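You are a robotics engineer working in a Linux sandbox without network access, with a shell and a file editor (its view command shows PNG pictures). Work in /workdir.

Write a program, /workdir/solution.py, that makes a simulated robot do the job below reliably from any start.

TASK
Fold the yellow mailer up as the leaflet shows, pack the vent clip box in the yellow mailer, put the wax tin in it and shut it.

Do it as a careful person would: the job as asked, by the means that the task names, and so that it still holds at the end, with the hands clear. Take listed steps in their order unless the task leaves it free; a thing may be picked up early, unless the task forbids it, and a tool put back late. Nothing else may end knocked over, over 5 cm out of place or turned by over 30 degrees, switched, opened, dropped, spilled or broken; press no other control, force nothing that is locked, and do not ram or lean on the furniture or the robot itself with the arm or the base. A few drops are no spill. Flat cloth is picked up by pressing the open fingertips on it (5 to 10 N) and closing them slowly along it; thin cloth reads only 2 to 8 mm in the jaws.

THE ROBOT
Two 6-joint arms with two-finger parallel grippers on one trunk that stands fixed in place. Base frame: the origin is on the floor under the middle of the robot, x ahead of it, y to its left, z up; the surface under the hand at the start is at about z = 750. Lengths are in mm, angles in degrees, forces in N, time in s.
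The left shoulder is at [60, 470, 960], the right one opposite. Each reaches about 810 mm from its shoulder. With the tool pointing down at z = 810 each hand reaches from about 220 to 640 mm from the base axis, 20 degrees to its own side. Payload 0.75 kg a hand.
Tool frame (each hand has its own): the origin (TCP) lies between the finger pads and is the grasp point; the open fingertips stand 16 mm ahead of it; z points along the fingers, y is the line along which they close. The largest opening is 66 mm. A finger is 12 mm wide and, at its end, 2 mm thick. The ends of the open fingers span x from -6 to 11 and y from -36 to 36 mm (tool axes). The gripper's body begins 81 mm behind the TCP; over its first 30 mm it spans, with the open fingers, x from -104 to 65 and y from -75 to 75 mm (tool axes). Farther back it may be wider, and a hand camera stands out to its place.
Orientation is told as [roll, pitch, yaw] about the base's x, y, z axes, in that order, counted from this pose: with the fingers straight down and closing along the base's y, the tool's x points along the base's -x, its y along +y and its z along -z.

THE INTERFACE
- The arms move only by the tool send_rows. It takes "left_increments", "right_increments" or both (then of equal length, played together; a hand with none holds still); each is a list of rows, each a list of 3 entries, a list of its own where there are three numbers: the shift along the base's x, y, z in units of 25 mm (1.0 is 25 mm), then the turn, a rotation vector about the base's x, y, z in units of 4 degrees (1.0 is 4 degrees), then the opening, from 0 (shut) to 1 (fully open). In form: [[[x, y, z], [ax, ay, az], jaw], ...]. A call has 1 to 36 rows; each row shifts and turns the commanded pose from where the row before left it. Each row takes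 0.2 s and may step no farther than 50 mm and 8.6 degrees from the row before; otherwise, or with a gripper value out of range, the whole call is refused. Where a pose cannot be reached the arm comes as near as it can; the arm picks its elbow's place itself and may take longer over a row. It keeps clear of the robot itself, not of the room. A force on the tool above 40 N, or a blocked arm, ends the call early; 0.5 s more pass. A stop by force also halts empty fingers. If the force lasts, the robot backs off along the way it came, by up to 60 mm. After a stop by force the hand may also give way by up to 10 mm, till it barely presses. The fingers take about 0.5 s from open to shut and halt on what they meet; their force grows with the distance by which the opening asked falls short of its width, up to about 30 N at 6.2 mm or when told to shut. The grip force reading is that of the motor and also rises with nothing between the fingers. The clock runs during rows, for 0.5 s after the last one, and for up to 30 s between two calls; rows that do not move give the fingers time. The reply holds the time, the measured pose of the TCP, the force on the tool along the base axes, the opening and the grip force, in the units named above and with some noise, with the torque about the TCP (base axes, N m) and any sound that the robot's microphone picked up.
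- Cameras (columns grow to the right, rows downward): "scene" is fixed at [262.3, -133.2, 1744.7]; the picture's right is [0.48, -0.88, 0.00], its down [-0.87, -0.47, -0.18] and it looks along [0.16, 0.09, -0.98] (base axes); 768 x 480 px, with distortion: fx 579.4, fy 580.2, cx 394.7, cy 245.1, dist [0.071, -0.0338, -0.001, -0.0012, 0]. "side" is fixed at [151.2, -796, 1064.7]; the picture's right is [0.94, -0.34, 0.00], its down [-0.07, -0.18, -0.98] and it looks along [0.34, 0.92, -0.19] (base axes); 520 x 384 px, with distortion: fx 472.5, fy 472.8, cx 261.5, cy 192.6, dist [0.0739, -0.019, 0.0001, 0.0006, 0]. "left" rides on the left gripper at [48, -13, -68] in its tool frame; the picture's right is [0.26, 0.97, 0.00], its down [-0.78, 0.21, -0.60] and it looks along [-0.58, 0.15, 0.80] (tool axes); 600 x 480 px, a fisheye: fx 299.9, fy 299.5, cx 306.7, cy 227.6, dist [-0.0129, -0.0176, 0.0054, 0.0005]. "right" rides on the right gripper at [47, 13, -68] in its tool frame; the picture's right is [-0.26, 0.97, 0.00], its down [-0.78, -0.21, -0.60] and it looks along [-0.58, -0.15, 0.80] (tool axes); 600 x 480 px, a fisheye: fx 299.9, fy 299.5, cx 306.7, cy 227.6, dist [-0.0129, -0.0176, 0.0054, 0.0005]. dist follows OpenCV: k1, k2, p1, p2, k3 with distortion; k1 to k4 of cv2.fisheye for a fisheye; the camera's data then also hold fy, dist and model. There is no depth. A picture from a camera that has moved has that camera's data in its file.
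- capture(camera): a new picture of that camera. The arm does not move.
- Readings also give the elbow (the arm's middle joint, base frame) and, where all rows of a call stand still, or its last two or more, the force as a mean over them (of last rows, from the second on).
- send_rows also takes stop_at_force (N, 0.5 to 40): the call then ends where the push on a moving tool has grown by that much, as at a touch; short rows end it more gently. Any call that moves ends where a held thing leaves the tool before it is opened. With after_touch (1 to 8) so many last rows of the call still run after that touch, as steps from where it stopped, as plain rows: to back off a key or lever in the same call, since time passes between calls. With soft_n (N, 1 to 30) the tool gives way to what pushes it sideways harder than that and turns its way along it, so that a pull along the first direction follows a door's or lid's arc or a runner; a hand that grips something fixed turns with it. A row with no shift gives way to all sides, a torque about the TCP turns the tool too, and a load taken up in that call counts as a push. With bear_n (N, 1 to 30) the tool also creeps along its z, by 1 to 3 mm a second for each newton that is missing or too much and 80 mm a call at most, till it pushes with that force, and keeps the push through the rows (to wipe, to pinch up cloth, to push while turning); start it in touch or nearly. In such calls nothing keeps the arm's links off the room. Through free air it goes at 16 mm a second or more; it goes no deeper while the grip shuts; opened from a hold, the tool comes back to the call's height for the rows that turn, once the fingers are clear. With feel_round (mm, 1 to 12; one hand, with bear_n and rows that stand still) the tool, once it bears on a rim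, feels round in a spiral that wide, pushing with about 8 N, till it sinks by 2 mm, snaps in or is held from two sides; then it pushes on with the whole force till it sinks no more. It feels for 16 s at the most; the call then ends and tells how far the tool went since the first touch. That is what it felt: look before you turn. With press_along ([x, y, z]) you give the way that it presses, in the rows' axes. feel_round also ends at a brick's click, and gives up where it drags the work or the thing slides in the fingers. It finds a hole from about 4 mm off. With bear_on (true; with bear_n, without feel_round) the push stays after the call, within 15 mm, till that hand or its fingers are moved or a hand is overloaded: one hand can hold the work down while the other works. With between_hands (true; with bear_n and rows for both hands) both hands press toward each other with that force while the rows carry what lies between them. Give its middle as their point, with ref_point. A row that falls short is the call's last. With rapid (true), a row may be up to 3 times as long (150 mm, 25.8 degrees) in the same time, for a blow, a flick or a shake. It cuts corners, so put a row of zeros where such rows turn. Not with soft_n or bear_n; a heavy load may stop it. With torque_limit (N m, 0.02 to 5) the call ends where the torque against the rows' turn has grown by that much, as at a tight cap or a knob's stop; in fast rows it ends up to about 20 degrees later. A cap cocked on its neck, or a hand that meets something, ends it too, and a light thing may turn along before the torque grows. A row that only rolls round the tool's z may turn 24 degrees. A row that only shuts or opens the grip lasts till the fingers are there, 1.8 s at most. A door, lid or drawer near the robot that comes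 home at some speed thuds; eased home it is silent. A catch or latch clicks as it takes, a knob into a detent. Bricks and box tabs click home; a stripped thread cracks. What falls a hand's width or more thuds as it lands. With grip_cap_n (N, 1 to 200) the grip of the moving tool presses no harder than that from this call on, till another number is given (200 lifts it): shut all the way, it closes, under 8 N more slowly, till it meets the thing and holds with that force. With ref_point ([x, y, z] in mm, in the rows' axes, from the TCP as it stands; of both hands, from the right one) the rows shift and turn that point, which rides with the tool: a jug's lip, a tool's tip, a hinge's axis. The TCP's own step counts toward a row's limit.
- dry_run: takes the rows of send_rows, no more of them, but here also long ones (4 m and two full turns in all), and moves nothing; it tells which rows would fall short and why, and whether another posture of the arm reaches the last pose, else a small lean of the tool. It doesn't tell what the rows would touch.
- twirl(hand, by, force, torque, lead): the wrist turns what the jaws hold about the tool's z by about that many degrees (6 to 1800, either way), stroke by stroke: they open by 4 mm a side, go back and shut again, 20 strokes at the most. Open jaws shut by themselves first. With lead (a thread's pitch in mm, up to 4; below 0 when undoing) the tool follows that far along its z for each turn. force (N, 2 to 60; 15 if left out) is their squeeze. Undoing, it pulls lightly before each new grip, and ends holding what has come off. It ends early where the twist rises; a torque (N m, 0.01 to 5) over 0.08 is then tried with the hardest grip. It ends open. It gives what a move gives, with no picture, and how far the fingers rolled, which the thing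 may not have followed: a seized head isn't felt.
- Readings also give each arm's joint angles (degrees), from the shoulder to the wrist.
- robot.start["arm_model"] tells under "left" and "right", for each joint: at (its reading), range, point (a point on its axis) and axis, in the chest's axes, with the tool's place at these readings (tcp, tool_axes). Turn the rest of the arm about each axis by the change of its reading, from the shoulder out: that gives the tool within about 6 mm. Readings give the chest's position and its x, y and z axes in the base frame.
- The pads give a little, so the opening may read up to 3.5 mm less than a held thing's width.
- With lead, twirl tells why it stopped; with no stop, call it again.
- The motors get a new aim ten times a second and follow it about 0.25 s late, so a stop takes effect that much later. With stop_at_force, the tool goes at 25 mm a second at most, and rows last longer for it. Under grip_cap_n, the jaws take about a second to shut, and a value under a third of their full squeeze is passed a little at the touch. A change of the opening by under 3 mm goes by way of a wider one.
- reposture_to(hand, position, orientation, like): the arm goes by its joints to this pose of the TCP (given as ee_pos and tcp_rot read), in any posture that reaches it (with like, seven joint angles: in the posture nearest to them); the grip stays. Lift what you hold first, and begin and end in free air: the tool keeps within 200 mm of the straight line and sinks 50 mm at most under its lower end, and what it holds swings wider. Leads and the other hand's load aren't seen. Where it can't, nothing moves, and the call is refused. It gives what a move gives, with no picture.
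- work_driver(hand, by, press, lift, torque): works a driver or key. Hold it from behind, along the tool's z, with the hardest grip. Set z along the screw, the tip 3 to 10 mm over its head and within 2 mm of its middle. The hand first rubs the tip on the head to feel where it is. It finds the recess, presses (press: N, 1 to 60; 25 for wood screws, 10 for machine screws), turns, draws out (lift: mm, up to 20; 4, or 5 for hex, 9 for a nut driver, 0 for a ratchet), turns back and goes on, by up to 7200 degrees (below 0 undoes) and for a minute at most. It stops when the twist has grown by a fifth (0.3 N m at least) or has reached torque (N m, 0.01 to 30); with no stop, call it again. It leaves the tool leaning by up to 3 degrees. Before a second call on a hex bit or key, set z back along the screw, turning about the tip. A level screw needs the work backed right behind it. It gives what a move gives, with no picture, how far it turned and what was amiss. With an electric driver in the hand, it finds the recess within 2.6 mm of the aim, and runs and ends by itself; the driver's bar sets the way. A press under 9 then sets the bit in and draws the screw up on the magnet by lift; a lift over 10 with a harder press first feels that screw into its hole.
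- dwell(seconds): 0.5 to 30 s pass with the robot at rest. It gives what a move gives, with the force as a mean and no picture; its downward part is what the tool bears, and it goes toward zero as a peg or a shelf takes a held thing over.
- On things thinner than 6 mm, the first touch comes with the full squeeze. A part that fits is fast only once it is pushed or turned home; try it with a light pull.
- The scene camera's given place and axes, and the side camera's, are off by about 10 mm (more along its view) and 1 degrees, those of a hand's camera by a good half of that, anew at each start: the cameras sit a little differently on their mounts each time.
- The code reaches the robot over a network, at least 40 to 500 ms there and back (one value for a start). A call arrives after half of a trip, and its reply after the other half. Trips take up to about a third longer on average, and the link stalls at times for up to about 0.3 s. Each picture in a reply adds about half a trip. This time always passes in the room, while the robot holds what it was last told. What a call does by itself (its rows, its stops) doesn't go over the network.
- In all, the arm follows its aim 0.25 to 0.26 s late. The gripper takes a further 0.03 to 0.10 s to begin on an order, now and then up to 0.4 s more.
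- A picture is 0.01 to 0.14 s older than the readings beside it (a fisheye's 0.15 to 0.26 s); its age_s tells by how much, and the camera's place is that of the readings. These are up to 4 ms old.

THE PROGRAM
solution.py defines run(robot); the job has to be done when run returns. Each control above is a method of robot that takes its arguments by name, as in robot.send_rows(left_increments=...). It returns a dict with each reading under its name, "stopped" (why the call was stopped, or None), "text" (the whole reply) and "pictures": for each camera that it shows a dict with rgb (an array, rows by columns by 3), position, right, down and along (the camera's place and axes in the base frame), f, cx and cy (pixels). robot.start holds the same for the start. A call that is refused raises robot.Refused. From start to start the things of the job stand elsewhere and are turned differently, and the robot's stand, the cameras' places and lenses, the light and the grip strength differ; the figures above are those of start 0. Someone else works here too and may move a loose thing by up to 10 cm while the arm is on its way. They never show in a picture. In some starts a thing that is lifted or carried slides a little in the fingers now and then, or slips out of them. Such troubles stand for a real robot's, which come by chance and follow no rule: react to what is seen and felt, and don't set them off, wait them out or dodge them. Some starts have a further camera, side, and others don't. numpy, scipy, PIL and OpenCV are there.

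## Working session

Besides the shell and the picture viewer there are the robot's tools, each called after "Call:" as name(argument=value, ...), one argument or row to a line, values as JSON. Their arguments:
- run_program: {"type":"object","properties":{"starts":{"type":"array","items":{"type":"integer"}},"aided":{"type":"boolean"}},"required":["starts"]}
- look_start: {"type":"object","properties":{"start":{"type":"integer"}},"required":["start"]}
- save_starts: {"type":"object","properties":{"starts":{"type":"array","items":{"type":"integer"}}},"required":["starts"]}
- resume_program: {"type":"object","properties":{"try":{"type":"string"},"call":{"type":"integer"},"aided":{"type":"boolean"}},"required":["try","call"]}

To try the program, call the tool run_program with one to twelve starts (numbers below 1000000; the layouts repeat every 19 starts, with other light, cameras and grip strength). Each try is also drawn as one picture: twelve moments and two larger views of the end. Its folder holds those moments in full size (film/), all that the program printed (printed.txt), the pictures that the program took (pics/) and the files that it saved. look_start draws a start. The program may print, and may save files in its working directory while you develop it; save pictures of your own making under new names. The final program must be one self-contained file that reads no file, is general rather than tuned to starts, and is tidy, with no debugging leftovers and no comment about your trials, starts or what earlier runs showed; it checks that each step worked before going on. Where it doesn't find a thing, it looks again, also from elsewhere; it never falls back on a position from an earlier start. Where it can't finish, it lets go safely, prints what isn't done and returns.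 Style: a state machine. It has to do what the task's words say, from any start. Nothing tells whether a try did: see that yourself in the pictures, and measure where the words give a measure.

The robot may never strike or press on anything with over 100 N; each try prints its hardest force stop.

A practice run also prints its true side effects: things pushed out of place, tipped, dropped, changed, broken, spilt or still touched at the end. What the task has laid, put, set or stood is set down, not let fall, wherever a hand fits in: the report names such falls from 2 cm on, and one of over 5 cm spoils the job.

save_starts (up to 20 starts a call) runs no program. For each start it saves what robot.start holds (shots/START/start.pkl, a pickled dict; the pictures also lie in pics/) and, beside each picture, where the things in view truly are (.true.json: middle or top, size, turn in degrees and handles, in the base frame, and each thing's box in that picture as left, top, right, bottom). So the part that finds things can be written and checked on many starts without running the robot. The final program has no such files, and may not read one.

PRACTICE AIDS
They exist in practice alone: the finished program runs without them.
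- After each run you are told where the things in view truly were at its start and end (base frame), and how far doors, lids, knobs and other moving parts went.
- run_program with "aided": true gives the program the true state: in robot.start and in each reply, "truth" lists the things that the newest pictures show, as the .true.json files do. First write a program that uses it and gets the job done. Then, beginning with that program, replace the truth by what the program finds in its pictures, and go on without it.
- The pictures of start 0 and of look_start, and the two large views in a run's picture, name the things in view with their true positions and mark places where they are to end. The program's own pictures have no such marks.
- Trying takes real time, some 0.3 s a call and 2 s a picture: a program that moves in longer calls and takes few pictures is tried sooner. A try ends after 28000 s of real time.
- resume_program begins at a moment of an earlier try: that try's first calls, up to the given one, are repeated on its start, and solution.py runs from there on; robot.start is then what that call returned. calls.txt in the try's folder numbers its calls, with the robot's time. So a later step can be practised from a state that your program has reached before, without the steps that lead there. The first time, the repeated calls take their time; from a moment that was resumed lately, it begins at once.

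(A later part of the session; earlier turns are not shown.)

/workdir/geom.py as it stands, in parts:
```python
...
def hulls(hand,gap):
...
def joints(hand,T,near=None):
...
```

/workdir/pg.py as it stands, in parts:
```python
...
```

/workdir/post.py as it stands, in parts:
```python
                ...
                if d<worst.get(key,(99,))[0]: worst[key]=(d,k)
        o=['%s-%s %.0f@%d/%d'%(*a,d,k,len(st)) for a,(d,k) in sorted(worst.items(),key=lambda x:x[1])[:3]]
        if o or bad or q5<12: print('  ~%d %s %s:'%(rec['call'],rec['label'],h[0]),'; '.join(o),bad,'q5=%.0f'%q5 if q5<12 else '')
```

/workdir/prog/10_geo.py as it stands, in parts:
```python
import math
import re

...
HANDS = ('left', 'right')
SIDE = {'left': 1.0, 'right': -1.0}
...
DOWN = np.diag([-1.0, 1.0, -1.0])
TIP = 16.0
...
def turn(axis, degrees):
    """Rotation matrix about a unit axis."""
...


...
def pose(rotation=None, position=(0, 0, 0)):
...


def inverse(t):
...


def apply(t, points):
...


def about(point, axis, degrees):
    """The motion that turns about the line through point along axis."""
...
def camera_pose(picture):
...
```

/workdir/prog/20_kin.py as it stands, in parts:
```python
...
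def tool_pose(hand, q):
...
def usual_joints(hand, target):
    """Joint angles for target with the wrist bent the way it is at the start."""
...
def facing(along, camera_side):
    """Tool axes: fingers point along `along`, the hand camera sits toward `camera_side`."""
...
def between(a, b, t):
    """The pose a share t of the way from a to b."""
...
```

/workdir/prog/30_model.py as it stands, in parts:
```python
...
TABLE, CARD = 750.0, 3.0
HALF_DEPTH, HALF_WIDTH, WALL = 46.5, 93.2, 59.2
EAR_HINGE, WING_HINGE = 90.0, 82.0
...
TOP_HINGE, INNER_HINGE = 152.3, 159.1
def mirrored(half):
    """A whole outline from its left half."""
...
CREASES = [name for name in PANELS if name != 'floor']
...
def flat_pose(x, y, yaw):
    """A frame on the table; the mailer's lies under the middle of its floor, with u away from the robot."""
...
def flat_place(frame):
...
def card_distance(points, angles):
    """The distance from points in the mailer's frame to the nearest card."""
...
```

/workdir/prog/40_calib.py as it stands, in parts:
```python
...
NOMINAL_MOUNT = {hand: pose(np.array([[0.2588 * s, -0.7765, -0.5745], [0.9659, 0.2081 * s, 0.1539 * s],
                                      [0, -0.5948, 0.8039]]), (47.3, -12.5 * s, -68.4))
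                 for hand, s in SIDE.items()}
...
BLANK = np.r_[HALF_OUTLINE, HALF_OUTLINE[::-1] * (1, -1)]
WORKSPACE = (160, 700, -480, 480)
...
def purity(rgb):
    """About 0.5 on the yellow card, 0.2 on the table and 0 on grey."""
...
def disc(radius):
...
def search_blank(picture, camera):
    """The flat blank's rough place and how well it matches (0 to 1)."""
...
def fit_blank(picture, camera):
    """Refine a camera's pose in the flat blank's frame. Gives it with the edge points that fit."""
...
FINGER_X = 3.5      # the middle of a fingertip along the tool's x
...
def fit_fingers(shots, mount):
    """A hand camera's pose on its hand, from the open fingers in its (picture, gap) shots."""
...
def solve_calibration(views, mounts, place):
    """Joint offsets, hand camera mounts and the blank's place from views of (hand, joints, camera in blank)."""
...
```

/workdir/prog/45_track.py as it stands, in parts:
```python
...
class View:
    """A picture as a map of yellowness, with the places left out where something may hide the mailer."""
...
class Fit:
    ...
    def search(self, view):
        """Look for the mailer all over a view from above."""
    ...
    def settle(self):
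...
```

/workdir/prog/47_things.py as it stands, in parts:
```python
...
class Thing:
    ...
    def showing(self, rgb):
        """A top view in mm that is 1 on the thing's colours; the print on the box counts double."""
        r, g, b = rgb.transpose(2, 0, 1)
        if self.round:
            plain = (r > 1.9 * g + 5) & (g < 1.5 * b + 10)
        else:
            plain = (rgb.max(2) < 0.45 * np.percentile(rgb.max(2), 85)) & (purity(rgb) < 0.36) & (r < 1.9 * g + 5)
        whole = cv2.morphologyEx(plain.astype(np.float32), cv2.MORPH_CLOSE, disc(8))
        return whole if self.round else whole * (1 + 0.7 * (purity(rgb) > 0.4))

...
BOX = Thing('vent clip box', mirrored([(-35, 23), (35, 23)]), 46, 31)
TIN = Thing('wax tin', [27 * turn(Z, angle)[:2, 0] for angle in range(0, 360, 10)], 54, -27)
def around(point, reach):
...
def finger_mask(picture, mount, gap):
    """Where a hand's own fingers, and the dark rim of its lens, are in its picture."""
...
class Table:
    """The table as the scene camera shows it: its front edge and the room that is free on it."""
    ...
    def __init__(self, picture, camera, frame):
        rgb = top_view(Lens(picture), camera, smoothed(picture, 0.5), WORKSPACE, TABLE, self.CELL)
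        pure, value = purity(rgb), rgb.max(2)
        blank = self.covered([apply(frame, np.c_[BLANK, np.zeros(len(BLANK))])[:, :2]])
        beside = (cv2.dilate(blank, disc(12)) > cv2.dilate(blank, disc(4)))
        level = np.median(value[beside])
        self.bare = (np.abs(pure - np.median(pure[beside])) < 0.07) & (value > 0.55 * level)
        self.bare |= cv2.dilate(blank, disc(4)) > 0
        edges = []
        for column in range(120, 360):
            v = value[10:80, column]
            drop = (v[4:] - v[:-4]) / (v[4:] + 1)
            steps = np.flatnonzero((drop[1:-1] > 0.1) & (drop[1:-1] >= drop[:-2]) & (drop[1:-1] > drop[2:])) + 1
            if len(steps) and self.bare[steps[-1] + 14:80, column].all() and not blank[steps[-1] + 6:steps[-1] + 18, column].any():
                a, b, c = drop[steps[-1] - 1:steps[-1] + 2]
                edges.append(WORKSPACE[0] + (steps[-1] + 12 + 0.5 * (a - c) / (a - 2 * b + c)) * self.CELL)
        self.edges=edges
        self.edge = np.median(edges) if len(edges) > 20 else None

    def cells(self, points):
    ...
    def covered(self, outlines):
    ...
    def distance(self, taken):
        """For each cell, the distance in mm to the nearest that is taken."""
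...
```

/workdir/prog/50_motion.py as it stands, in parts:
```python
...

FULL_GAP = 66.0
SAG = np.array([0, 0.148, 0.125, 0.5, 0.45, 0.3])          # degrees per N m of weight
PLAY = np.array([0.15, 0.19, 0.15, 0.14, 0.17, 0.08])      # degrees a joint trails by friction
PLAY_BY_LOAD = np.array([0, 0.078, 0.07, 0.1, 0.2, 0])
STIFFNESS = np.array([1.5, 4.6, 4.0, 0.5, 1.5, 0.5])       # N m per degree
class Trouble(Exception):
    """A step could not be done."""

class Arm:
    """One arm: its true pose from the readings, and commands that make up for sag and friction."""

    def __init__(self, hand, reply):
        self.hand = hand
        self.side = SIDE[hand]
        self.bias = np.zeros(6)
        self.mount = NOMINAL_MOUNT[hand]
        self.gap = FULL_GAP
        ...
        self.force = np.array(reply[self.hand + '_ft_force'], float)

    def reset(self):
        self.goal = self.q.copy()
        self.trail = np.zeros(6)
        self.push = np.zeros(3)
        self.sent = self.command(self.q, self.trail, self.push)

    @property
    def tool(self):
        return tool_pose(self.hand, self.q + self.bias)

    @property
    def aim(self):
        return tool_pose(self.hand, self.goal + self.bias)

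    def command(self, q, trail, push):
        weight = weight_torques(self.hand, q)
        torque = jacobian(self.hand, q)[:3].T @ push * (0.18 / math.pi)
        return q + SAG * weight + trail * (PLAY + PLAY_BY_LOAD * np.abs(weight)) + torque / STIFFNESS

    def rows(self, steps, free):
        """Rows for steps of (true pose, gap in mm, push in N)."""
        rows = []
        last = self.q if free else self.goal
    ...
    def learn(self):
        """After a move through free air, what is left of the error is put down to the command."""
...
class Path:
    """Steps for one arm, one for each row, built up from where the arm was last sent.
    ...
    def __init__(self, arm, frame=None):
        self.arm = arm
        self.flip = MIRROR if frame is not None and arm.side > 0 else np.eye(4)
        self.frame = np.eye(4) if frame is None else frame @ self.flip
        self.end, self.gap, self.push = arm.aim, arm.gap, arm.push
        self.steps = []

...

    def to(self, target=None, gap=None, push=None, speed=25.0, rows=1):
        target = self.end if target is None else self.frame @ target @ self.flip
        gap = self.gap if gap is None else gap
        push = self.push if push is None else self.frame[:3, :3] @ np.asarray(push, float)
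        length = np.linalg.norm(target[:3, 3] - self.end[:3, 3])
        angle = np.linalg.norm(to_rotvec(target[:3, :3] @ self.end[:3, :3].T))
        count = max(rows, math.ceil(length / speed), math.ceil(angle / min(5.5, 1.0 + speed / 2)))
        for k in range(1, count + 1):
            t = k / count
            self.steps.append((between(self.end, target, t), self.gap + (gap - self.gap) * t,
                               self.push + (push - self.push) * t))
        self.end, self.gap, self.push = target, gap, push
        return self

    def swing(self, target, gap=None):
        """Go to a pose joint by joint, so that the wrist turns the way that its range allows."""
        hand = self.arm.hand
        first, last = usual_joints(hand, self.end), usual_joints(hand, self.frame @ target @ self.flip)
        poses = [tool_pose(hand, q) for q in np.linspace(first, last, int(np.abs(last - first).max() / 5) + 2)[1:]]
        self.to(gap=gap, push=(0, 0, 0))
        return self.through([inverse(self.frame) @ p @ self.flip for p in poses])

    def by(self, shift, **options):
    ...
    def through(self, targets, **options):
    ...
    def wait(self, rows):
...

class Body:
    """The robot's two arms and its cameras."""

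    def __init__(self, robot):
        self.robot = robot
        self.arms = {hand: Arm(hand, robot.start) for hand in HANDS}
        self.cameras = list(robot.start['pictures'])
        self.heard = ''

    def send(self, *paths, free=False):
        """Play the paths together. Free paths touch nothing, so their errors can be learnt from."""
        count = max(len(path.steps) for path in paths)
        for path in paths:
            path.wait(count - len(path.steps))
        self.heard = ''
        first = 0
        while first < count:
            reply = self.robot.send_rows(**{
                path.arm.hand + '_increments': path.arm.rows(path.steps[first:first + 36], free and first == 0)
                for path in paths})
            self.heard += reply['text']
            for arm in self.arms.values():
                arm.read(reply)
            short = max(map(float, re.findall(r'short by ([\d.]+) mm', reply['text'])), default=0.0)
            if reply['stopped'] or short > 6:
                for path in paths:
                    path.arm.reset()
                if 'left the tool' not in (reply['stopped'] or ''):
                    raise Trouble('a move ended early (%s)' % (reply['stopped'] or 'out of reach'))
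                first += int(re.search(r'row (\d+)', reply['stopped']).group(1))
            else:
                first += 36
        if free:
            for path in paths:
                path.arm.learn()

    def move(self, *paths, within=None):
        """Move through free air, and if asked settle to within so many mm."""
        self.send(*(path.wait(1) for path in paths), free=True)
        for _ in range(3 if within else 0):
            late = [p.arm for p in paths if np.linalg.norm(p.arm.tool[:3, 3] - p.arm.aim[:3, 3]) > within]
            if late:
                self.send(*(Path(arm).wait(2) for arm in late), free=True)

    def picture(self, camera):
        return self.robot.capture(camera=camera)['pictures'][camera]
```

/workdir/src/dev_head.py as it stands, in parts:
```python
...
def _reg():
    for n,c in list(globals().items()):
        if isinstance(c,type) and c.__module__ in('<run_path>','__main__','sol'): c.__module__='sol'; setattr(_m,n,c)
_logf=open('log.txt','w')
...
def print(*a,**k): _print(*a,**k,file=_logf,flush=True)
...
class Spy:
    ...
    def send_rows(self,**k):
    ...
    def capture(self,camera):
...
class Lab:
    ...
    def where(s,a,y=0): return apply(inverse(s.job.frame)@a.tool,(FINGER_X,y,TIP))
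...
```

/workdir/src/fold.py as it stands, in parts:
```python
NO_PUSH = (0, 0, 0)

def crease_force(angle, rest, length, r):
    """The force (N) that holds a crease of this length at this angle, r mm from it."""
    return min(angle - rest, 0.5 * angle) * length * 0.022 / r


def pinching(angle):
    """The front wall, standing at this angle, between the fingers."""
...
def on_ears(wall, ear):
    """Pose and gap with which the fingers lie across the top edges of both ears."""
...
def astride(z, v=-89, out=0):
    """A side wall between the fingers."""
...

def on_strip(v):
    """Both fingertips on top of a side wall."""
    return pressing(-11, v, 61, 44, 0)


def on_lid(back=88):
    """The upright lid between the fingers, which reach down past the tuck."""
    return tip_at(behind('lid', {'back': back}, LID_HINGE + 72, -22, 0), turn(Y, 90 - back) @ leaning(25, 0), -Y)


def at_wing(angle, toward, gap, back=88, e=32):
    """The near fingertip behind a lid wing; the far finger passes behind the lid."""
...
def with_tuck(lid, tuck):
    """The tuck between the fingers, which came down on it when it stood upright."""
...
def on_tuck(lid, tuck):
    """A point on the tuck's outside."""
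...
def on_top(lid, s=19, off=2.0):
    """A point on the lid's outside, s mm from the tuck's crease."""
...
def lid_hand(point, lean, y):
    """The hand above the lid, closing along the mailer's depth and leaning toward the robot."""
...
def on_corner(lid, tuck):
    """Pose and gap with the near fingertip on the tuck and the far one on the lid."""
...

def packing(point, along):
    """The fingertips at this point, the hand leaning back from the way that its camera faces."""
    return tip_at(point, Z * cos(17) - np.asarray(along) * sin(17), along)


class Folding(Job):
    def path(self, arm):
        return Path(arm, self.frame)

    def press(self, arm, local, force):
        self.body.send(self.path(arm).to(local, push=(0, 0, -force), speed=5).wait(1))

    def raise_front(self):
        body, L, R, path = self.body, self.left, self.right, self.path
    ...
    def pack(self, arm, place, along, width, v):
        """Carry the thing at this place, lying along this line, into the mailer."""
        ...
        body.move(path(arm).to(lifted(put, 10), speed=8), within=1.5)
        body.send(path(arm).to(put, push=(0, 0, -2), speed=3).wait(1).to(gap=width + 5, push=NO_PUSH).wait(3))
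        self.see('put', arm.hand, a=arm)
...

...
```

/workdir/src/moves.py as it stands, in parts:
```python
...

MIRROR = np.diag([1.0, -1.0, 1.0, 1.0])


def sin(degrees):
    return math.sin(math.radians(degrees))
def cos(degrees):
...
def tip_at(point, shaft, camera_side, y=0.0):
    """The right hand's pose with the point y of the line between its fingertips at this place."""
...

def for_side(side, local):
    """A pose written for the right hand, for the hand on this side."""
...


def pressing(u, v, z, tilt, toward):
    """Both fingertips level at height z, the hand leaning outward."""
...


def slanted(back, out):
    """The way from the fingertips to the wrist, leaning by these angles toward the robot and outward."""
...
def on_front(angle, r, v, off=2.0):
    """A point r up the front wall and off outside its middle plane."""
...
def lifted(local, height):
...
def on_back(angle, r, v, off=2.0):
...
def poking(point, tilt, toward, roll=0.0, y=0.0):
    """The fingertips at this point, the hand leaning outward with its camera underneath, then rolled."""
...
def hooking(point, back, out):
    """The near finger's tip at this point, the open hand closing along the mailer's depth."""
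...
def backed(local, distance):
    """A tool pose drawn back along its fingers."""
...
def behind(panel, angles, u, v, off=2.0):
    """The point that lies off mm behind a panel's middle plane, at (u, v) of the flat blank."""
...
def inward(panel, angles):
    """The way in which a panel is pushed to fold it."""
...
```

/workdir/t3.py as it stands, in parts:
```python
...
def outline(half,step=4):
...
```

View /workdir/pics/a.png

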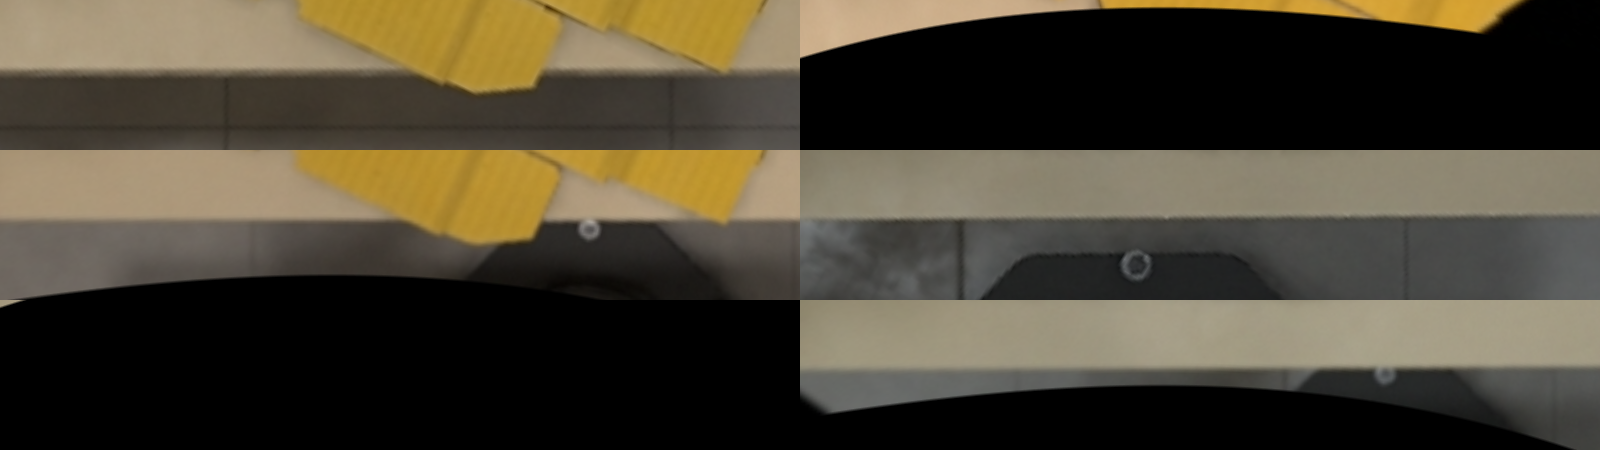

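```bash
cd /workdir/prog && python3 - <<'E'
s=open('47_things.py').read()
s=s.replace('''"""A top view in mm that is 1 on the thing's colours; the print on the box counts double."""''','''"""Where a top view has the thing's colours: the tin's red, or the box's black round its yellow print."""''')
s=s.replace("""        return whole if self.round else whole * (1 + 0.7 * (purity(rgb) > 0.4))""","""        return whole if self.round else whole * (0.5 + 0.5 * cv2.dilate(whole * (purity(rgb) > 0.4), disc(20)))""")
s=s.replace("        self.edges=edges\n","")
open('47_things.py','w').write(s)
s=open('50_motion.py').read()
s=s[:s.index('class Body:')]+'''class Body:
    """The robot's two arms and its cameras."""

    def __init__(self, robot):
        self.robot = robot
        self.arms = {hand: Arm(hand, robot.start) for hand in HANDS}
        self.heard = ''

    def read(self, reply):
        self.heard += reply['text']
        for arm in self.arms.values():
            arm.read(reply)

    def send(self, *paths, free=False):
        """Play the paths together. Free paths touch nothing, so their errors can be learnt from."""
        count = max(len(path.steps) for path in paths)
        arms = [path.wait(count - len(path.steps)).arm for path in paths]
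        first = 0
        while first < count:
            before = [dict(vars(arm)) for arm in arms]
            rows = {path.arm.hand + '_increments': path.arm.rows(path.steps[first:first + 36], free and first == 0)
                    for path in paths}
            try:
                reply = self.robot.send_rows(**rows)
            except self.robot.Refused as refusal:
                for arm, state in zip(arms, before):
                    vars(arm).update(state)
                raise Refusal('a move was refused (%s)' % refusal)
            self.read(reply)
            short = max(map(float, re.findall(r'short by ([\\d.]+) mm', reply['text'])), default=0.0)
            if reply['stopped'] or short > 6 or max(arm.lag for arm in arms) > (25 if free else 60):
                for arm in arms:
                    arm.reset()
                if 'left the tool' not in (reply['stopped'] or ''):
                    raise Trouble('a move ended early (%s)' % (reply['stopped'] or 'the hand did not get there'))
                first += max(1, int(re.search(r'row (\\d+)', reply['stopped']).group(1)))
            else:
                first += 36
        for arm in arms if free else ():
            arm.learn()

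    def move(self, *paths, within=None):
        """Move through free air, and if asked settle to within so many mm."""
        self.send(*(path.wait(1) for path in paths), free=True)
        for _ in range(3 if within else 0):
            late = [path.arm for path in paths if path.arm.lag > within]
            if late:
                self.send(*(Path(arm).wait(2) for arm in late), free=True)

    def dwell(self, seconds):
        self.read(self.robot.dwell(seconds=seconds))

    def picture(self, camera):
        return self.robot.capture(camera=camera)['pictures'][camera]
'''
s=s.replace('''class Arm:''','''class Refusal(Trouble):
    """The robot would not make a move."""


class Arm:''').replace('''    def command(self, q, trail''','''    @property
    def lag(self):
        return np.linalg.norm(self.tool[:3, 3] - self.aim[:3, 3])

    @property
    def camera(self):
        return self.tool @ self.mount

    def command(self, q, trail''').replace('''    def to(self, target=None''','''    @property
    def reached(self):
        return inverse(self.frame) @ self.arm.tool @ self.flip

    def to(self, target=None''').replace("MIRROR if frame","MIRROR if frame").replace("FULL_GAP = 66.0\n","FULL_GAP = 66.0\nNO_PUSH = (0, 0, 0)\nMIRROR = np.diag([1.0, -1.0, 1.0, 1.0])\n").replace("push=(0, 0, 0))","push=NO_PUSH)")
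s=s.replace("""        self.to(gap=gap, push=NO_PUSH)
        return self.through([inverse(self.frame) @ p @ self.flip for p in poses])""","""        return self.through([inverse(self.frame) @ p @ self.flip for p in poses], gap=gap, push=NO_PUSH, speed=30)""")
open('50_motion.py','w').write(s)
m=open('../src/moves.py').read(); f=open('../src/fold.py').read()
m=m.replace("MIRROR = np.diag([1.0, -1.0, 1.0, 1.0])\n\n\n","")
a=m.index('def for_side'); b=m.index('def pressing'); m=m[:a]+m[b:]
f=f[f.index('def crease_force'):f.index('class Folding')]
a=f.index('def on_strip'); b=f.index('def on_lid'); f=f[:a]+f[b:]
f=f[:f.index('def packing')]
open('60_poses.py','w').write(m+'\n\n'+f+'''def packing(place, height):
    """The fingertips at this height over a place (x, y, yaw), the hand leaning back from the way that yaw points."""
    along = turn(Z, place[2]) @ X
    return tip_at((place[0], place[1], height), Z * cos(17) - along * sin(17), along)


def moved(shift, local):
    return pose(None, shift) @ local


def hand_balls(arm, gap):
    """Balls (x, y, z, radius in the tool's frame) that together fill the hand."""
    balls = [(0, 0, -125, 36), (0, 0, -175, 36), (-81, 0, -106, 33), (54, -13 * arm.side, -79, 19)]
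    for side in (1, -1):
        balls += [(FINGER_X, side * (gap / 2 + 1 + back / 4), TIP - back, 4 + back / 4) for back in (0, 10, 22, 40, 62)]
        balls += [(x, side * y, -92, 16) for x in (-10, 10) for y in (20, 42, 62)]
    return np.array(balls, float)


REST = poking((-10, -215, 150), 48, -15)
ON_FLAP = pressing(0, -162, 2, 36, 0)
UNDER_FLAP = tip_at((-12, -202, 9), slanted(-5, 45), -X)
GATE = packing((-35, -225, 0), 100)
''')
E
cat > 70_bench.py <<'E'


# ---------------------------------------------------------------- knowing where things are

class Bench:
    """The robot at its table: what it knows of the mailer and the things, and its ways of looking."""

    def __init__(self, robot):
        self.body = Body(robot)
        self.left, self.right = self.arms = tuple(self.body.arms[hand] for hand in HANDS)
        self.frame = self.home = self.scene = self.table = None
        self.angles = dict.fromkeys(CREASES, 0.0)
        self.slack = {}         # creases that may have sprung since the last look, and by about how much
        self.holding = {}       # for each hand that holds the mailer: how it holds it

    def path(self, arm):
        return Path(arm, self.frame)

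    def other(self, arm):
        return self.left if arm is self.right else self.right

    def park(self, x=290, y=340):
        self.body.move(*(Path(arm).swing(pose(DOWN, (x, y * arm.side, 1050)), gap=FULL_GAP) for arm in self.arms))

    def rest(self, *arms, shift=(0, 0, 0)):
        """Take hands to where they wait beside the mailer and look at it."""
        self.body.move(*(Path(arm, self.home).swing(moved(shift, REST), gap=FULL_GAP) for arm in arms))

    def find_blank(self):
        """The flat blank's rough place, and the scene picture with its camera's pose in the blank's frame."""
        for x, y in ((290, 340), (250, 480), (330, 430)):
            self.park(x, y)
            picture = self.body.picture('scene')
            place, score = search_blank(picture, camera_pose(picture))
            camera, edges = fit_blank(picture, inverse(flat_pose(*place)) @ camera_pose(picture))
            if score > 0.8 and edges:
                return place, picture, camera
        raise Trouble('the flat mailer is not seen')

    def calibrate(self):
        """Measure the arms' and cameras' errors against the flat blank."""
        place, scene_picture, scene = self.find_blank()
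        above = flat_pose(place[0], np.clip(place[1], -70, 70), place[2] / 2)
        views, mounts = [], {}
        for arm in self.arms:
            shots = []
            for at, along, camera_side in (((20, -70, 150), (0, 0.2, -1), (-1, 0, 0)),
                                           ((30, -60, 90), (0.3, 0.7, -1), (-1, 0, 0)),
                                           ((-10, -40, 80), (0.1, 0.5, -1), (-0.3, -1, 0)),
                                           ((-20, -90, 80), (0.1, -0.1, -1), (-0.5, -1, 0)),
                                           ((0, -70, 90), (0.6, 0.3, -1), (-1, -0.3, 0))):
                self.body.move(Path(arm, above).to(pose(facing(along, camera_side), at)).wait(1))
                shots.append((self.body.picture(arm.hand), arm.width, arm.q))
            self.body.move(Path(arm).to(pose(DOWN, (290, 340 * arm.side, 1000))))
            mounts[arm.hand], share = fit_fingers([shot[:2] for shot in shots], NOMINAL_MOUNT[arm.hand])
            for picture, _, q in shots:
                seen, edges = fit_blank(picture, inverse(flat_pose(*place)) @ tool_pose(arm.hand, q) @ mounts[arm.hand])
                if edges:
                    views.append((arm.hand, q, seen))
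            if share < 0.6 or sum(view[0] == arm.hand for view in views) < 3:
                raise Trouble('the %s camera could not be measured' % arm.hand)
        frame, parts, errors = solve_calibration(views, mounts, place)
        self.note('calib', np.abs(errors).max(0), len(views), parts['left'][0], parts['right'][0])
        again = fit_blank(self.body.picture('scene'), scene)[0]
        if np.abs(errors).max() > 5 or np.linalg.norm(apply(again @ inverse(scene), np.zeros(3))) > 1.5:
            raise Trouble('the views of the flat mailer do not agree')
        for arm in self.arms:
            arm.bias, arm.mount = parts[arm.hand]
        self.frame, self.scene = frame, frame @ scene
        self.table = Table(scene_picture, self.scene, frame)
        if self.table.edge is None:
            raise Trouble("the table's edge is not seen")
        self.home = flat_pose(self.table.edge + 96, np.clip(frame[1, 3], -25, 30), 0)

    def expect(self, angles, slack=25):
        """Note where creases should now stand; a wide slack has the next look try their whole range."""
        self.angles.update(angles)
        self.slack.update(dict.fromkeys(angles, slack))

    def look(self):
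        """Measure the mailer's place and its slack creases with the scene camera and both hand cameras."""
        for shift in ((-40, -50, 30), (0, -20, 80), None):
            views = [View(self.body.picture('scene'), self.scene)]
            views += [View(self.body.picture(arm.hand), arm.camera) for arm in self.arms]
            fit = Fit(views, self.frame, self.angles, self.slack).settle()
            if fit.share < 0.65:
                anew = Fit(views, self.frame, self.angles, self.slack)
                anew.search(views[0])
                fit = max(fit, anew.settle(), key=lambda f: f.count)
            self.seen(fit)
            if fit.share > 0.5 and fit.count > 80 and fit.doubt[:2].max() < 2:
                self.frame, self.angles = fit.state(fit.x)
                self.slack = {name: min(slack, 6) for name, slack in self.slack.items()}
                return
            idle = [arm for arm in self.arms if arm.hand not in self.holding]
            if shift is None or not idle:
                raise Trouble('the mailer is not seen as expected')
            self.rest(*idle, shift=shift)

    def spot(self, thing, arm, near, foot=TABLE, reach=120):
        """A thing's place as a hand's camera sees it near a point, or None."""
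        picture = self.body.picture(arm.hand)
        place = thing.find(picture, arm.camera, around(near, reach), foot, finger_mask(picture, arm.mount, arm.width))
        self.spotted(thing, place, arm.hand)
        return place

    def find(self, thing):
        """A thing's place on the table: from above, else with the hands elsewhere, else with their cameras."""
        area = (self.table.edge + 15, 620, -420, 420)
        for x, y in ((None, None), (290, 340), (250, 480)):
            if x:
                self.park(x, y)
            place = thing.find(self.body.picture('scene'), self.scene, area, TABLE)
            self.spotted(thing, place, 'scene')
            if place is not None:
                return place
        for arm in self.arms:
            for x, y in ((330, 260), (450, 260), (300, 120)):
                self.body.move(Path(arm).to(pose(DOWN, (x, y * arm.side, 1030))))
                place = self.spot(thing, arm, (x + 70, y * arm.side), reach=150)
                if place is not None:
                    self.park()
                    return place
            self.park()
        raise Trouble('the %s is not seen' % thing.name)

    def note(self, *words): pass
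    def seen(self, fit): pass
    def spotted(self, thing, place, camera): pass
    def see(self, *a, **k): pass
E
cat > 72_folds.py <<'E'


# ---------------------------------------------------------------- the folding moves

CREASE_TIME = 7.0       # a crease that is held bent for this long springs back less


class Folder(Bench):
    """The hands' moves on the mailer. Each begins in free air beside it."""

    def press(self, arm, local, force):
        self.holding[arm.hand] = 'press'
        self.body.send(self.path(arm).to(local, push=(0, 0, -force), speed=5).wait(1))

    def pinch(self, arm, how, force=0):
        """Shut the fingers on the card that stands between them."""
        self.holding[arm.hand] = how
        self.body.send(self.path(arm).to(gap=0, rows=3).wait(2).to(push=(0, 0, -force), rows=3).wait(1))
        if arm.width < 1.0:
            raise Trouble('the fingers missed the %s' % how)

    def let_go(self, *arms):
        """End the hands' holds on the mailer, and take them to rest."""
        paths = []
        for arm in arms:
            how, path = self.holding.pop(arm.hand, None), self.path(arm)
            if how:
                path.to(path.reached, push=NO_PUSH, rows=2)
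            if how == 'press':
                path.by((0, 0, 15), speed=8).by((-10, -25, 60))
            elif how == 'side':
                path.to(gap=30, rows=2).to(astride(50, -89, 6), speed=12).to(astride(80, -91, 14), speed=12).by((-20, -70, 30))
            elif how:
                path.to(gap=30, rows=2).to(backed(path.here, 100 if how == 'lid' else 60), speed=15).by((-10, -90, 10))
            paths += [path] if how else []
        if paths:
            self.body.move(*paths)
        self.rest(*arms)

    def drag_blank(self):
        """Slide the blank under both hands to its working place."""
        body, hold = self.body, pressing(30, -110, 2, 31, 0)
        body.move(*(self.path(arm).swing(lifted(hold, 70), gap=FULL_GAP) for arm in self.arms))
        self.look()
        body.move(*(self.path(arm).to(lifted(hold, 70)).to(lifted(hold, 13)) for arm in self.arms), within=1.5)
        self.holding = dict.fromkeys(HANDS, 'press')
        body.send(*(self.path(arm).to(hold, push=(0, 0, -7), speed=4).wait(1) for arm in self.arms))
        way = [between(self.frame, self.home, t) @ inverse(self.frame) for t in np.linspace(0, 1, 7)[1:]]
        goals = [(way[-1] @ arm.tool)[:3, 3] for arm in self.arms]
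        body.send(*(Path(arm).through([step @ arm.aim for step in way], speed=9).wait(1) for arm in self.arms))
        for _ in range(3):
            misses = [(goal - arm.tool[:3, 3]) * (1, 1, 0) for arm, goal in zip(self.arms, goals)]
            if np.abs(misses).max() > 1.2:
                body.send(*(Path(arm).by(0.8 * miss, speed=3).wait(1) for arm, miss in zip(self.arms, misses)))
        self.see('dragged', a=self.left)
        self.frame = self.home
        self.let_go(*self.arms)

    def hook_front(self, depth):
        """Hook a finger under the front wall where it overhangs the table, and bend it up."""
        body, left, right, path = self.body, self.left, self.right, self.path
        v, hold = -35, pressing(12, -25, 2, 36, 10)
        body.move(path(left).swing(lifted(hold, 60), gap=50).to(lifted(hold, 12)),
                  path(right).swing(hooking((-109, v, 80), 12, 8), gap=FULL_GAP).to(hooking((-109, v, 20), 12, 8)), within=1.5)
        self.press(left, hold, 14)
        for lean in (13, 10, 7, 4):
            try:
                body.move(path(right).to(hooking((-109, v, 3), lean - 1, 8), speed=6).to(hooking((-107, v, -8), lean, 8), speed=4))
                lift = path(right).to(hooking((depth - 105, v, -7), lean + 2, 8), speed=2).wait(1)
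                lift.to(hooking((depth - 102, v, 2), lean + 4, 8), speed=3).to(hooking((depth - 98, v, 12), lean + 7, 10), speed=3)
                for angle, back, out in ((30, 25, 12), (45, 30, 14), (60, 28, 15), (80, 24, 15)):
                    lift.to(hooking(on_front(angle, 47, v), back, out), speed=5,
                            push=crease_force(angle, 0, 180, 55) * np.array((sin(angle), 0, cos(angle))))
                body.send(lift.wait(2))
                break
            except Refusal:
                continue
        self.see('front up', a=right, y=33)
        body.move(path(right).to(hooking((-103, v, 34), 25, 15), push=NO_PUSH, speed=8).by((-5, -10, 60)))
        self.expect({'front': 34})

    def crease_back(self):
        """Hold the back wall down and tip the floor up about their crease, then lay the floor down again."""
        body, left, right, path = self.body, self.left, self.right, self.path
        v, hold = -40, pressing(85, -35, 2, 38, 40)
        over = path(left)
        if self.holding.pop('left', None):
            over.by((0, 0, 25), push=NO_PUSH, speed=8)
        else:
            over.swing(lifted(hold, 70))
        body.move(over.to(lifted(hold, 25), gap=20).to(lifted(hold, 10)),
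                  path(right).swing(hooking((-108, v, 90), 20, 12), gap=FULL_GAP).to(hooking((-105, v, 18), 20, 12), speed=12),
                  within=1.5)
        self.press(left, hold, 16)

        def tilting(angle):
            share = min(1, angle / 30)
            point = np.array((-86, v, 18)) * (1 - share) + share * np.array((-71, v, 33))
            return hooking(apply(about((HALF_DEPTH, 0, 0), Y, angle), point), 30 - angle / 4, 12 + angle / 8)

        def riding(angle):
            return moved((76 - 76 * cos(angle), 0, 76 * sin(angle)), ON_FLAP)

        lift = path(right)
        for angle in range(0, 76, 5):
            lift.to(tilting(angle), push=np.array((sin(angle + 20), 0, cos(angle + 20))) * (1 + angle / 40), speed=8)
        body.send(lift.wait(20))
        self.see('tilted', a=right, y=33)
        body.send(path(right).through([tilting(angle) for angle in (65, 55, 45)], push=NO_PUSH, speed=10).by((-15, 0, 45)))
        del self.holding['left']
        body.move(path(right).to(hooking((-60, -130, 180), 15, 15)).swing(REST),
                  path(left).by((0, 0, 30), push=NO_PUSH, speed=6).by((30, -60, 60)).to(lifted(riding(42), 60), gap=62).to(riding(52)))
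        body.send(path(left).through([riding(angle) for angle in np.linspace(47, 5, 8)], speed=8))
        self.press(left, ON_FLAP, 20)
        self.holding['left'] = 'press'
        self.expect({'back': 39})
        self.expect({'lid': 0}, 2)

    def hold_flap(self, arm):
        """Hold the mailer down by the flat side flap on this hand's side."""
        if arm.hand not in self.holding:
            self.body.move(self.path(arm).swing(moved((0, -30, 60), ON_FLAP), gap=62).to(lifted(ON_FLAP, 12)))
            self.press(arm, ON_FLAP, 18)

    def bend_front(self, limit):
        """Bend the front wall well past upright, so that it springs back to about upright."""
        body, arm, path = self.body, self.right, self.path
        v, rest = 30, self.angles['front']
        start = on_front(max(rest - 12, 18), 61, v)
        body.move(path(arm).swing(hooking(start + (-3, -60, 85), 20, 10), gap=FULL_GAP).by((0, 60, -20)).to(hooking(start, 20, 10), speed=12))
        push = path(arm)
        for angle, r, back in ((30, 48, 25), (45, 46, 30), (60, 47, 28), (80, 50, 24), (100, 50, 20), (120, 50, 18), (limit, 50, 18)):
            if angle > rest - 8:
                push.to(hooking(on_front(angle, r, v), back, 10), speed=6,
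                        push=crease_force(angle, 30, 180, 52) * np.array((sin(angle), 0, cos(angle))))
        body.send(push.wait(2))
        self.see('front bent', a=arm, y=33)
        body.dwell(CREASE_TIME)
        self.expect({'front': 0.59 * limit})
        body.move(path(arm).through([hooking(on_front(angle, 50, v), 18, 10) for angle in (120, 100, 80, 70)], push=NO_PUSH, speed=12)
                  .by((0, 0, 50)).by((0, -110, 20)))

    def bend_back(self, limit):
        """Reach in behind the lid from the side and bend the back wall well past upright."""
        body, arm, path = self.body, self.right, self.path
        rest = self.angles['back']
        stages = [stage for stage in ((45, 146, -58, 70, 8, -40), (55, 140, -58, 68, 20, -38), (70, 110, -58, 62, 36, -35),
                                      (88, 70, -58, 52, 42, -30), (105, 54, -55, 42, 40, -22), (120, 52, -55, 35, 35, -10),
                                      (limit, 52, -55, 30, 30, 0)) if stage[0] > rest]
        entry = poking(on_back(rest, 148, -58, 28), 70, 5, -40)
        beside = moved((0, -85, 0), entry)
        body.move(path(arm).swing(moved((-90, -40, 70), beside), gap=0).to(beside).to(entry, speed=15))
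        push = path(arm)
        for angle, r, v, tilt, toward, roll in stages:
            push.to(poking(on_back(angle, r, v, 3), tilt, toward, roll), speed=6,
                    push=crease_force(angle, 40, 180, r) * np.array((-sin(angle), 0, cos(angle))))
        body.send(push.wait(2))
        self.see('back bent', a=arm)
        body.dwell(CREASE_TIME)
        self.expect({'back': 0.58 * limit})
        back = path(arm)
        for angle, tilt, toward in ((120, 35, 35), (100, 45, 40), (85, 50, 42), (72, 55, 42)):
            back.to(poking(on_back(angle, 52, -60, 3), tilt, toward, -20), push=NO_PUSH, speed=12)
        body.move(back.by((10, -100, 20)).by((-40, -50, 40)))

    def fold_ear(self, arm, wall):
        body, path = self.body, self.path
        ear, way, rest = 'right %s ear' % wall, (-1 if wall == 'front' else 1), self.angles[wall]

        def at(angle, e=32, off=2.5, flex=0):
            angles = {wall: rest + flex, ear: angle}
            return poking(behind(ear, angles, way * (HALF_DEPTH + 18), -EAR_HINGE - e, off), 52, 0), inward(ear, angles)

        body.move(path(arm).swing(lifted(at(0, 75, 22)[0], 25), gap=0).to(at(0, 30, 22)[0], speed=12))
        push = path(arm)
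        for angle in (0, 20, 40, 60, 80, 100, 115, 130, 142):
            place, normal = at(angle, flex=8 * min(1, angle / 60))
            push.to(place, push=crease_force(angle, 0, 53, 32) * normal, speed=6)
        body.send(push.wait(2))
        self.see(wall + ' ear', a=arm)
        body.dwell(CREASE_TIME)
        self.expect({'%s %s ear' % (arm.hand, wall): 85})
        body.move(path(arm).through([at(angle, flex=4)[0] for angle in (120, 100, 80)], push=NO_PUSH, speed=10).by((0, -75, 15)))

    def get_under_first(self, arm):
        """Tip the mailer up by its front wall, so that this hand can get under the flap on its side."""
        body, path, holder, pinch = self.body, self.path, self.other(arm), pinching(self.angles['front'])
        body.move(path(holder).swing(moved((0, -30, 0), backed(pinch, 85)), gap=30).to(backed(pinch, 38), speed=15),
                  path(arm).swing(moved((0, -50, 50), UNDER_FLAP), gap=0), within=1.5)
        body.move(path(holder).to(pinch, speed=10))
        self.pinch(holder, 'front wall')
        body.move(path(arm).to(moved((0, -32, 0), UNDER_FLAP)), path(holder).to(lifted(pinch, 34), speed=6))
        self.see('lifted', a=arm)
        self.holding[arm.hand] = 'flap'
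        body.move(path(arm).to(UNDER_FLAP, speed=8))
        body.send(path(holder).to(pinch, speed=6).wait(1))
        self.let_go(holder)
        self.expect({arm.hand + ' outer': 7, arm.hand + ' top': 5, arm.hand + ' inner': 4}, 4)

    def clamp_ears(self, arm):
        """Pull both walls upright by the ears on this hand's side, and hold the mailer down by them."""
        body, path, angles = self.body, self.path, self.angles
        wall = (angles['front'] + angles['back']) / 2
        ear = (angles[arm.hand + ' front ear'] + angles[arm.hand + ' back ear']) / 2
        place, gap = on_ears(wall, ear)
        body.move(path(arm).swing(moved((0, -40, 60), place), gap=gap).to(lifted(place, 35)).to(lifted(place, 10), speed=12), within=1.5)
        self.holding[arm.hand] = 'ears'
        clamp = path(arm).to(place, speed=4).to(push=(0, 0, -6), rows=2)
        for t in np.linspace(0.1, 1, 10):
            place, gap = on_ears(wall + (94 - wall) * t, ear + (104 - ear) * t)
            clamp.to(place, gap=gap, push=(0, 0, -6 - 6 * t))
        place, gap = on_ears(89, 104)
        body.send(clamp.wait(2).to(place, gap=gap, push=(0, 0, -9), rows=3).wait(2))
        self.expect({'front': 87, 'back': 87})
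        self.expect({arm.hand + ' front ear': 103, arm.hand + ' back ear': 103}, 8)
        self.see('clamped', a=arm)

    def get_under_second(self, arm):
        """Tip the mailer up by its finished side, so that this hand can get under the other flap."""
        body, path, holder = self.body, self.path, self.other(arm)
        grip = astride(24)
        body.move(path(holder).swing(moved((-20, -50, 30), astride(80, -91, 14)), gap=30).to(astride(80, -91, 14)),
                  path(arm).swing(moved((0, -50, 50), UNDER_FLAP), gap=0), within=1.5)
        body.move(path(holder).to(astride(50, -89, 6), speed=12).to(grip, speed=10), within=1.5)
        self.pinch(holder, 'side')
        body.move(path(arm).to(moved((0, -32, 0), UNDER_FLAP)),
                  path(holder).to(lifted(about((0, -HALF_WIDTH - CARD / 2, 0), X, 11) @ grip, 8), speed=3))
        self.see('lifted', a=arm)
        self.holding[arm.hand] = 'flap'
        body.move(path(arm).to(UNDER_FLAP, speed=8))
        body.send(path(holder).to(about(grip[:3, 3] + TIP * grip[:3, 2], X, -4) @ grip, speed=3).to(push=(0, 0, -7), rows=2).wait(1))
        self.see('under', a=arm)

    def roll_side(self, arm):
        """From under the flap: stand the outer wall up, roll the inner one over the ears and press its tabs home."""
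        body, path, hand = self.body, self.path, arm.hand
        roll = path(arm)
        for outer, inner, s, tilt, back, gap in ((20, 4, 42, 48, -5, 0), (35, 8, 42, 48, -3, 0), (52, 14, 42, 46, 0, 10),
                                                 (70, 24, 42, 42, 4, 35), (84, 36, 42, 36, 9, 54), (88, 47, 42, 28, 14, 54),
                                                 (90, 60, 43, 18, 21, 48), (90, 72, 46, 10, 27, 40)):
            angles = {'right outer': outer, 'right top': inner, 'right inner': inner}
            point = behind('right inner', angles, -10 + inner / 8, -INNER_HINGE - s, 2.5)
            roll.to(tip_at(point, slanted(back, tilt), -X, gap / 2 + 0.7), gap=gap, speed=7)
            if inner == 36:
                body.send(roll); self.see('84 36', hand, a=arm, y=-arm.side * gap / 2); roll = path(arm)
        body.heard = ''
        self.holding[hand] = 'side'
        body.send(roll.wait(1))
        self.see('90 72', hand, a=arm, y=-arm.side * gap / 2)
        body.send(path(arm).to(astride(17, -79, 3), gap=40, speed=4).to(astride(23), gap=12, rows=8).wait(2))
        self.see('in', hand, a=arm)
        body.send(path(arm).to(gap=6).wait(2).to(astride(18), push=(0, 0, -14), rows=5).wait(2))
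        self.see('down', a=arm)
        self.expect({hand + ' outer': 90, hand + ' top': 90, hand + ' inner': 90})
        self.expect({hand + ' front ear': 90, hand + ' back ear': 90}, 2)
        return 'click' in body.heard

    def hold_lid(self, arm):
        if self.holding.get(arm.hand) != 'lid':
            hold = on_lid(self.angles['back'] + self.angles['lid'] / 2)
            self.body.move(self.path(arm).swing(moved((-10, -80, 10), backed(hold, 105)), gap=40).to(backed(hold, 100)), within=2)
            self.body.move(self.path(arm).to(hold, speed=15), within=1.5)
            self.pinch(arm, 'lid', 12)

    def fold_wing(self, arm):
        body, path = self.body, self.path
        start = at_wing(0, 42, 10)
        body.move(path(arm).swing(moved((-10, -100, 15), start), gap=10).by((35, 30, 0)).to(moved((14, 0, 0), start), speed=12), within=2)
        fold = path(arm)
        for angle, toward, gap in ((0, 42, 10), (30, 35, 14), (60, 25, 33), (90, 14, 42), (120, 8, 36), (140, 6, 26), (156, 5, 12)):
            fold.to(at_wing(angle, toward, gap), gap=gap, speed=6)
        body.send(fold.wait(2))
        self.see('wing', a=arm)
        body.dwell(CREASE_TIME)
        self.expect({arm.hand + ' wing': 90})
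        back = path(arm)
        for angle, toward, gap in ((140, 6, 28), (120, 8, 38), (90, 10, 46), (70, 10, 50)):
            back.to(at_wing(angle, toward, gap), gap=gap, speed=10)
        body.move(back.by((0, -70, 15)))

    def crease_tuck(self, arm):
        """From the hold on the lid: take the tuck and turn it about its crease."""
        body, path = self.body, self.path
        body.move(path(arm).to(push=NO_PUSH, rows=2).to(gap=14, rows=2).to(with_tuck(0, 0), speed=8), within=1.5)
        self.pinch(arm, 'tuck', 8)
        body.send(path(arm).through([with_tuck(7, tuck) for tuck in (10, 25, 40, 55, 70, 85)], push=(2, 0, -10), speed=6).wait(2))
        self.see('tuck', a=arm)
        body.dwell(CREASE_TIME / 2)
        body.send(path(arm).through([with_tuck(5, tuck) for tuck in (70, 52)], push=(0, 0, -3), speed=8).to(gap=24, push=NO_PUSH, rows=3))
        del self.holding[arm.hand]
        self.expect({'tuck': 48})
        body.move(path(arm).to(backed(with_tuck(5, 52), 55), speed=12).by((0, -110, 10)))

    def close_lid(self, arm):
        """Squeeze the tuck toward the lid, bring both down so that the tuck enters behind the front wall, and press."""
        body, path = self.body, self.path
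        lid, tuck = self.angles['lid'] + self.angles['back'] - 90, self.angles['tuck']
        start = lid_hand(on_tuck(lid, tuck), -10, 21)
        body.move(path(arm).swing(moved((-25, -110, 65), start), gap=40).to(moved((-15, 0, 60), start)).to(lifted(start, 10), speed=12), within=1.5)
        self.holding[arm.hand] = 'press'
        fold = path(arm).to(start, speed=4)
        for tuck, lean, gap in ((65, -10, 38), (80, -10, 36), (95, -12, 33), (108, -14, 28)):
            fold.to(lid_hand(on_tuck(10, tuck), lean, gap / 2 + 0.7), gap=gap, push=(1, 0, -5), speed=3)
        for lid, tuck, push in ((12, 118, 5), (25, 118, 6), (36, 118, 5), (47, 118, 3), (58, 118, 2), (72, 112, 2)):
            place, gap = on_corner(lid, tuck)
            fold.to(place, gap=gap, push=(0, 0, -push), speed=4)
            if lid in (12, 58, 72): body.send(fold.wait(1)); self.see('%d %d' % (lid, tuck), 'left', a=arm); fold = path(arm)
        for lid, lean, gap in ((73, 18, 36), (80, 10, 46), (86, 10, 48), (91, 12, 48)):
            fold.to(lid_hand(on_top(lid), lean, -gap / 2 - 0.7), gap=gap, push=(0, 0, -3 - (lid - 60) / 5), speed=4)
        body.send(fold.wait(2))
        self.see('home', a=arm)
        body.dwell(CREASE_TIME)
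        self.expect({'lid': 90, 'tuck': 88})
        self.expect({'back': 90}, 2)
E
cat > 74_carry.py <<'E'


# ---------------------------------------------------------------- carrying the two things

GRIP_HEIGHT = 7.0       # of the fingertips over the foot of a thing
JOINT_LOW, JOINT_HIGH = np.array([-170, -95, 8, -170, 14, -170]), np.array([170, 68, 160, 170, 120, 170])


class Packer(Folder):
    """Picking things up and setting them down."""

    def in_mailer(self, place):
        """A place on the table in the mailer's frame."""
        return flat_place(inverse(self.frame) @ flat_pose(*place))

    def is_inside(self, place):
        return (np.abs(self.in_mailer(place)[:2]) < (HALF_DEPTH, HALF_WIDTH)).all()

    def foot(self, place):
        return TABLE + CARD * self.is_inside(place)

    def grip_for(self, arm, thing, place, gap):
        """The place (x, y, yaw) of the hand for taking a thing: clear of the card and easy for the wrist."""
        def cost(yaw):
            tool = packing((place[0], place[1], yaw), self.foot(place) + GRIP_HEIGHT)
            q, balls = usual_joints(arm.hand, tool), hand_balls(arm, gap)
            points = apply(inverse(self.frame) @ tool, balls[:, :3])
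            room = min((card_distance(points + (0, 0, up), self.angles) - balls[:, 3])[points[:, 2] + up > 15].min()
                       for up in (0, 15, 30, 50))
            strain = np.maximum(np.maximum(JOINT_LOW - q, q - JOINT_HIGH), 0).sum()
            strain += np.linalg.norm(tool_pose(arm.hand, q)[:3, 3] - tool[:3, 3])
            return abs((yaw + 10 * arm.side + 180) % 360 - 180) + 25 * max(0, 12 - room) + 30 * strain

        yaws = range(-170, 180, 10) if thing.round else (place[2], place[2] + 180)
        return np.r_[place[:2], min(yaws, key=cost)]

    def take(self, thing, arm, place):
        """Pick a thing up, after a last look from just above it."""
        body, gap = self.body, min(FULL_GAP, thing.width + 16)
        for k in range(4):
            grip = self.grip_for(arm, thing, place, gap)
            hold = packing(grip, self.foot(place) + GRIP_HEIGHT)
            hover = lifted(hold, 75 if self.is_inside(place) else 50)
            way = Path(arm) if k else self.path(arm).swing(GATE, gap=FULL_GAP)
            body.move(self.base(way).swing(lifted(hold, 100)).to(hover), within=1.5)
            seen = self.spot(thing, arm, place, self.foot(place))
            if seen is None:
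                body.move(Path(arm).to(lifted(hold, 100)))
                self.withdraw(arm)
                raise Trouble('the %s is no longer where it was' % thing.name)
            near, place = np.linalg.norm(seen[:2] - place[:2]) < 12 and abs(sin(seen[2] - place[2])) < 0.2, seen
            if near:
                break
        else:
            raise Trouble('the %s does not stay in its place' % thing.name)
        grip = np.r_[place[:2], grip[2] + (0 if thing.round else (place[2] - grip[2] + 90) % 180 - 90)]
        hold = packing(grip, self.foot(place) + GRIP_HEIGHT)
        body.move(Path(arm).to(lifted(hold, 22), gap=gap, speed=12), within=1.5)
        body.move(Path(arm).to(hold, speed=6))
        self.carried = (thing, arm)
        body.send(Path(arm).to(gap=thing.width - 2, rows=2).to(gap=0).wait(2))
        self.see('held', a=arm)
        self.check_load()

    @staticmethod
    def base(path):
        """The same path, to be continued in the base frame."""
        path.frame = path.flip = np.eye(4)
        return path

    def check_load(self):
        thing, arm = self.carried
        if not thing.width - 6 < arm.width < thing.width + 3:
            raise Trouble('the %s is not in the fingers' % thing.name)

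    def carry(self, path, within=None):
        self.body.move(path, within=within)
        self.check_load()

    def set_down(self, put):
        thing, arm = self.carried
        self.carry(Path(arm).to(lifted(put, 9), speed=10), within=1.5)
        self.body.send(Path(arm).to(put, push=(0, 0, -2), speed=3).wait(1))
        self.see('put', a=arm)
        self.body.send(Path(arm).to(gap=thing.width + 6, push=NO_PUSH).wait(3))
        self.carried = None
        self.body.move(Path(arm).to(lifted(put, 25), speed=8).to(lifted(put, 75), speed=14).to(gap=FULL_GAP))

    def withdraw(self, arm):
        self.body.move(self.path(arm).swing(GATE).swing(REST, gap=FULL_GAP))

    def move_aside(self, thing, place, spot):
        arm = self.left if place[1] > 0 else self.right
        self.take(thing, arm, place)
        put = packing(np.r_[spot, -10 * arm.side], TABLE + GRIP_HEIGHT)
        self.carry(Path(arm).by((0, 0, 20), speed=8))
        way = Path(arm).swing(lifted(put, 20))
        way.steps = [(lifted(t, put[2, 3] + 20 - t[2, 3]), gap, push) for t, gap, push in way.steps]
        self.carry(way)
        self.set_down(put)
        self.withdraw(arm)

    def put_in(self, thing, place):
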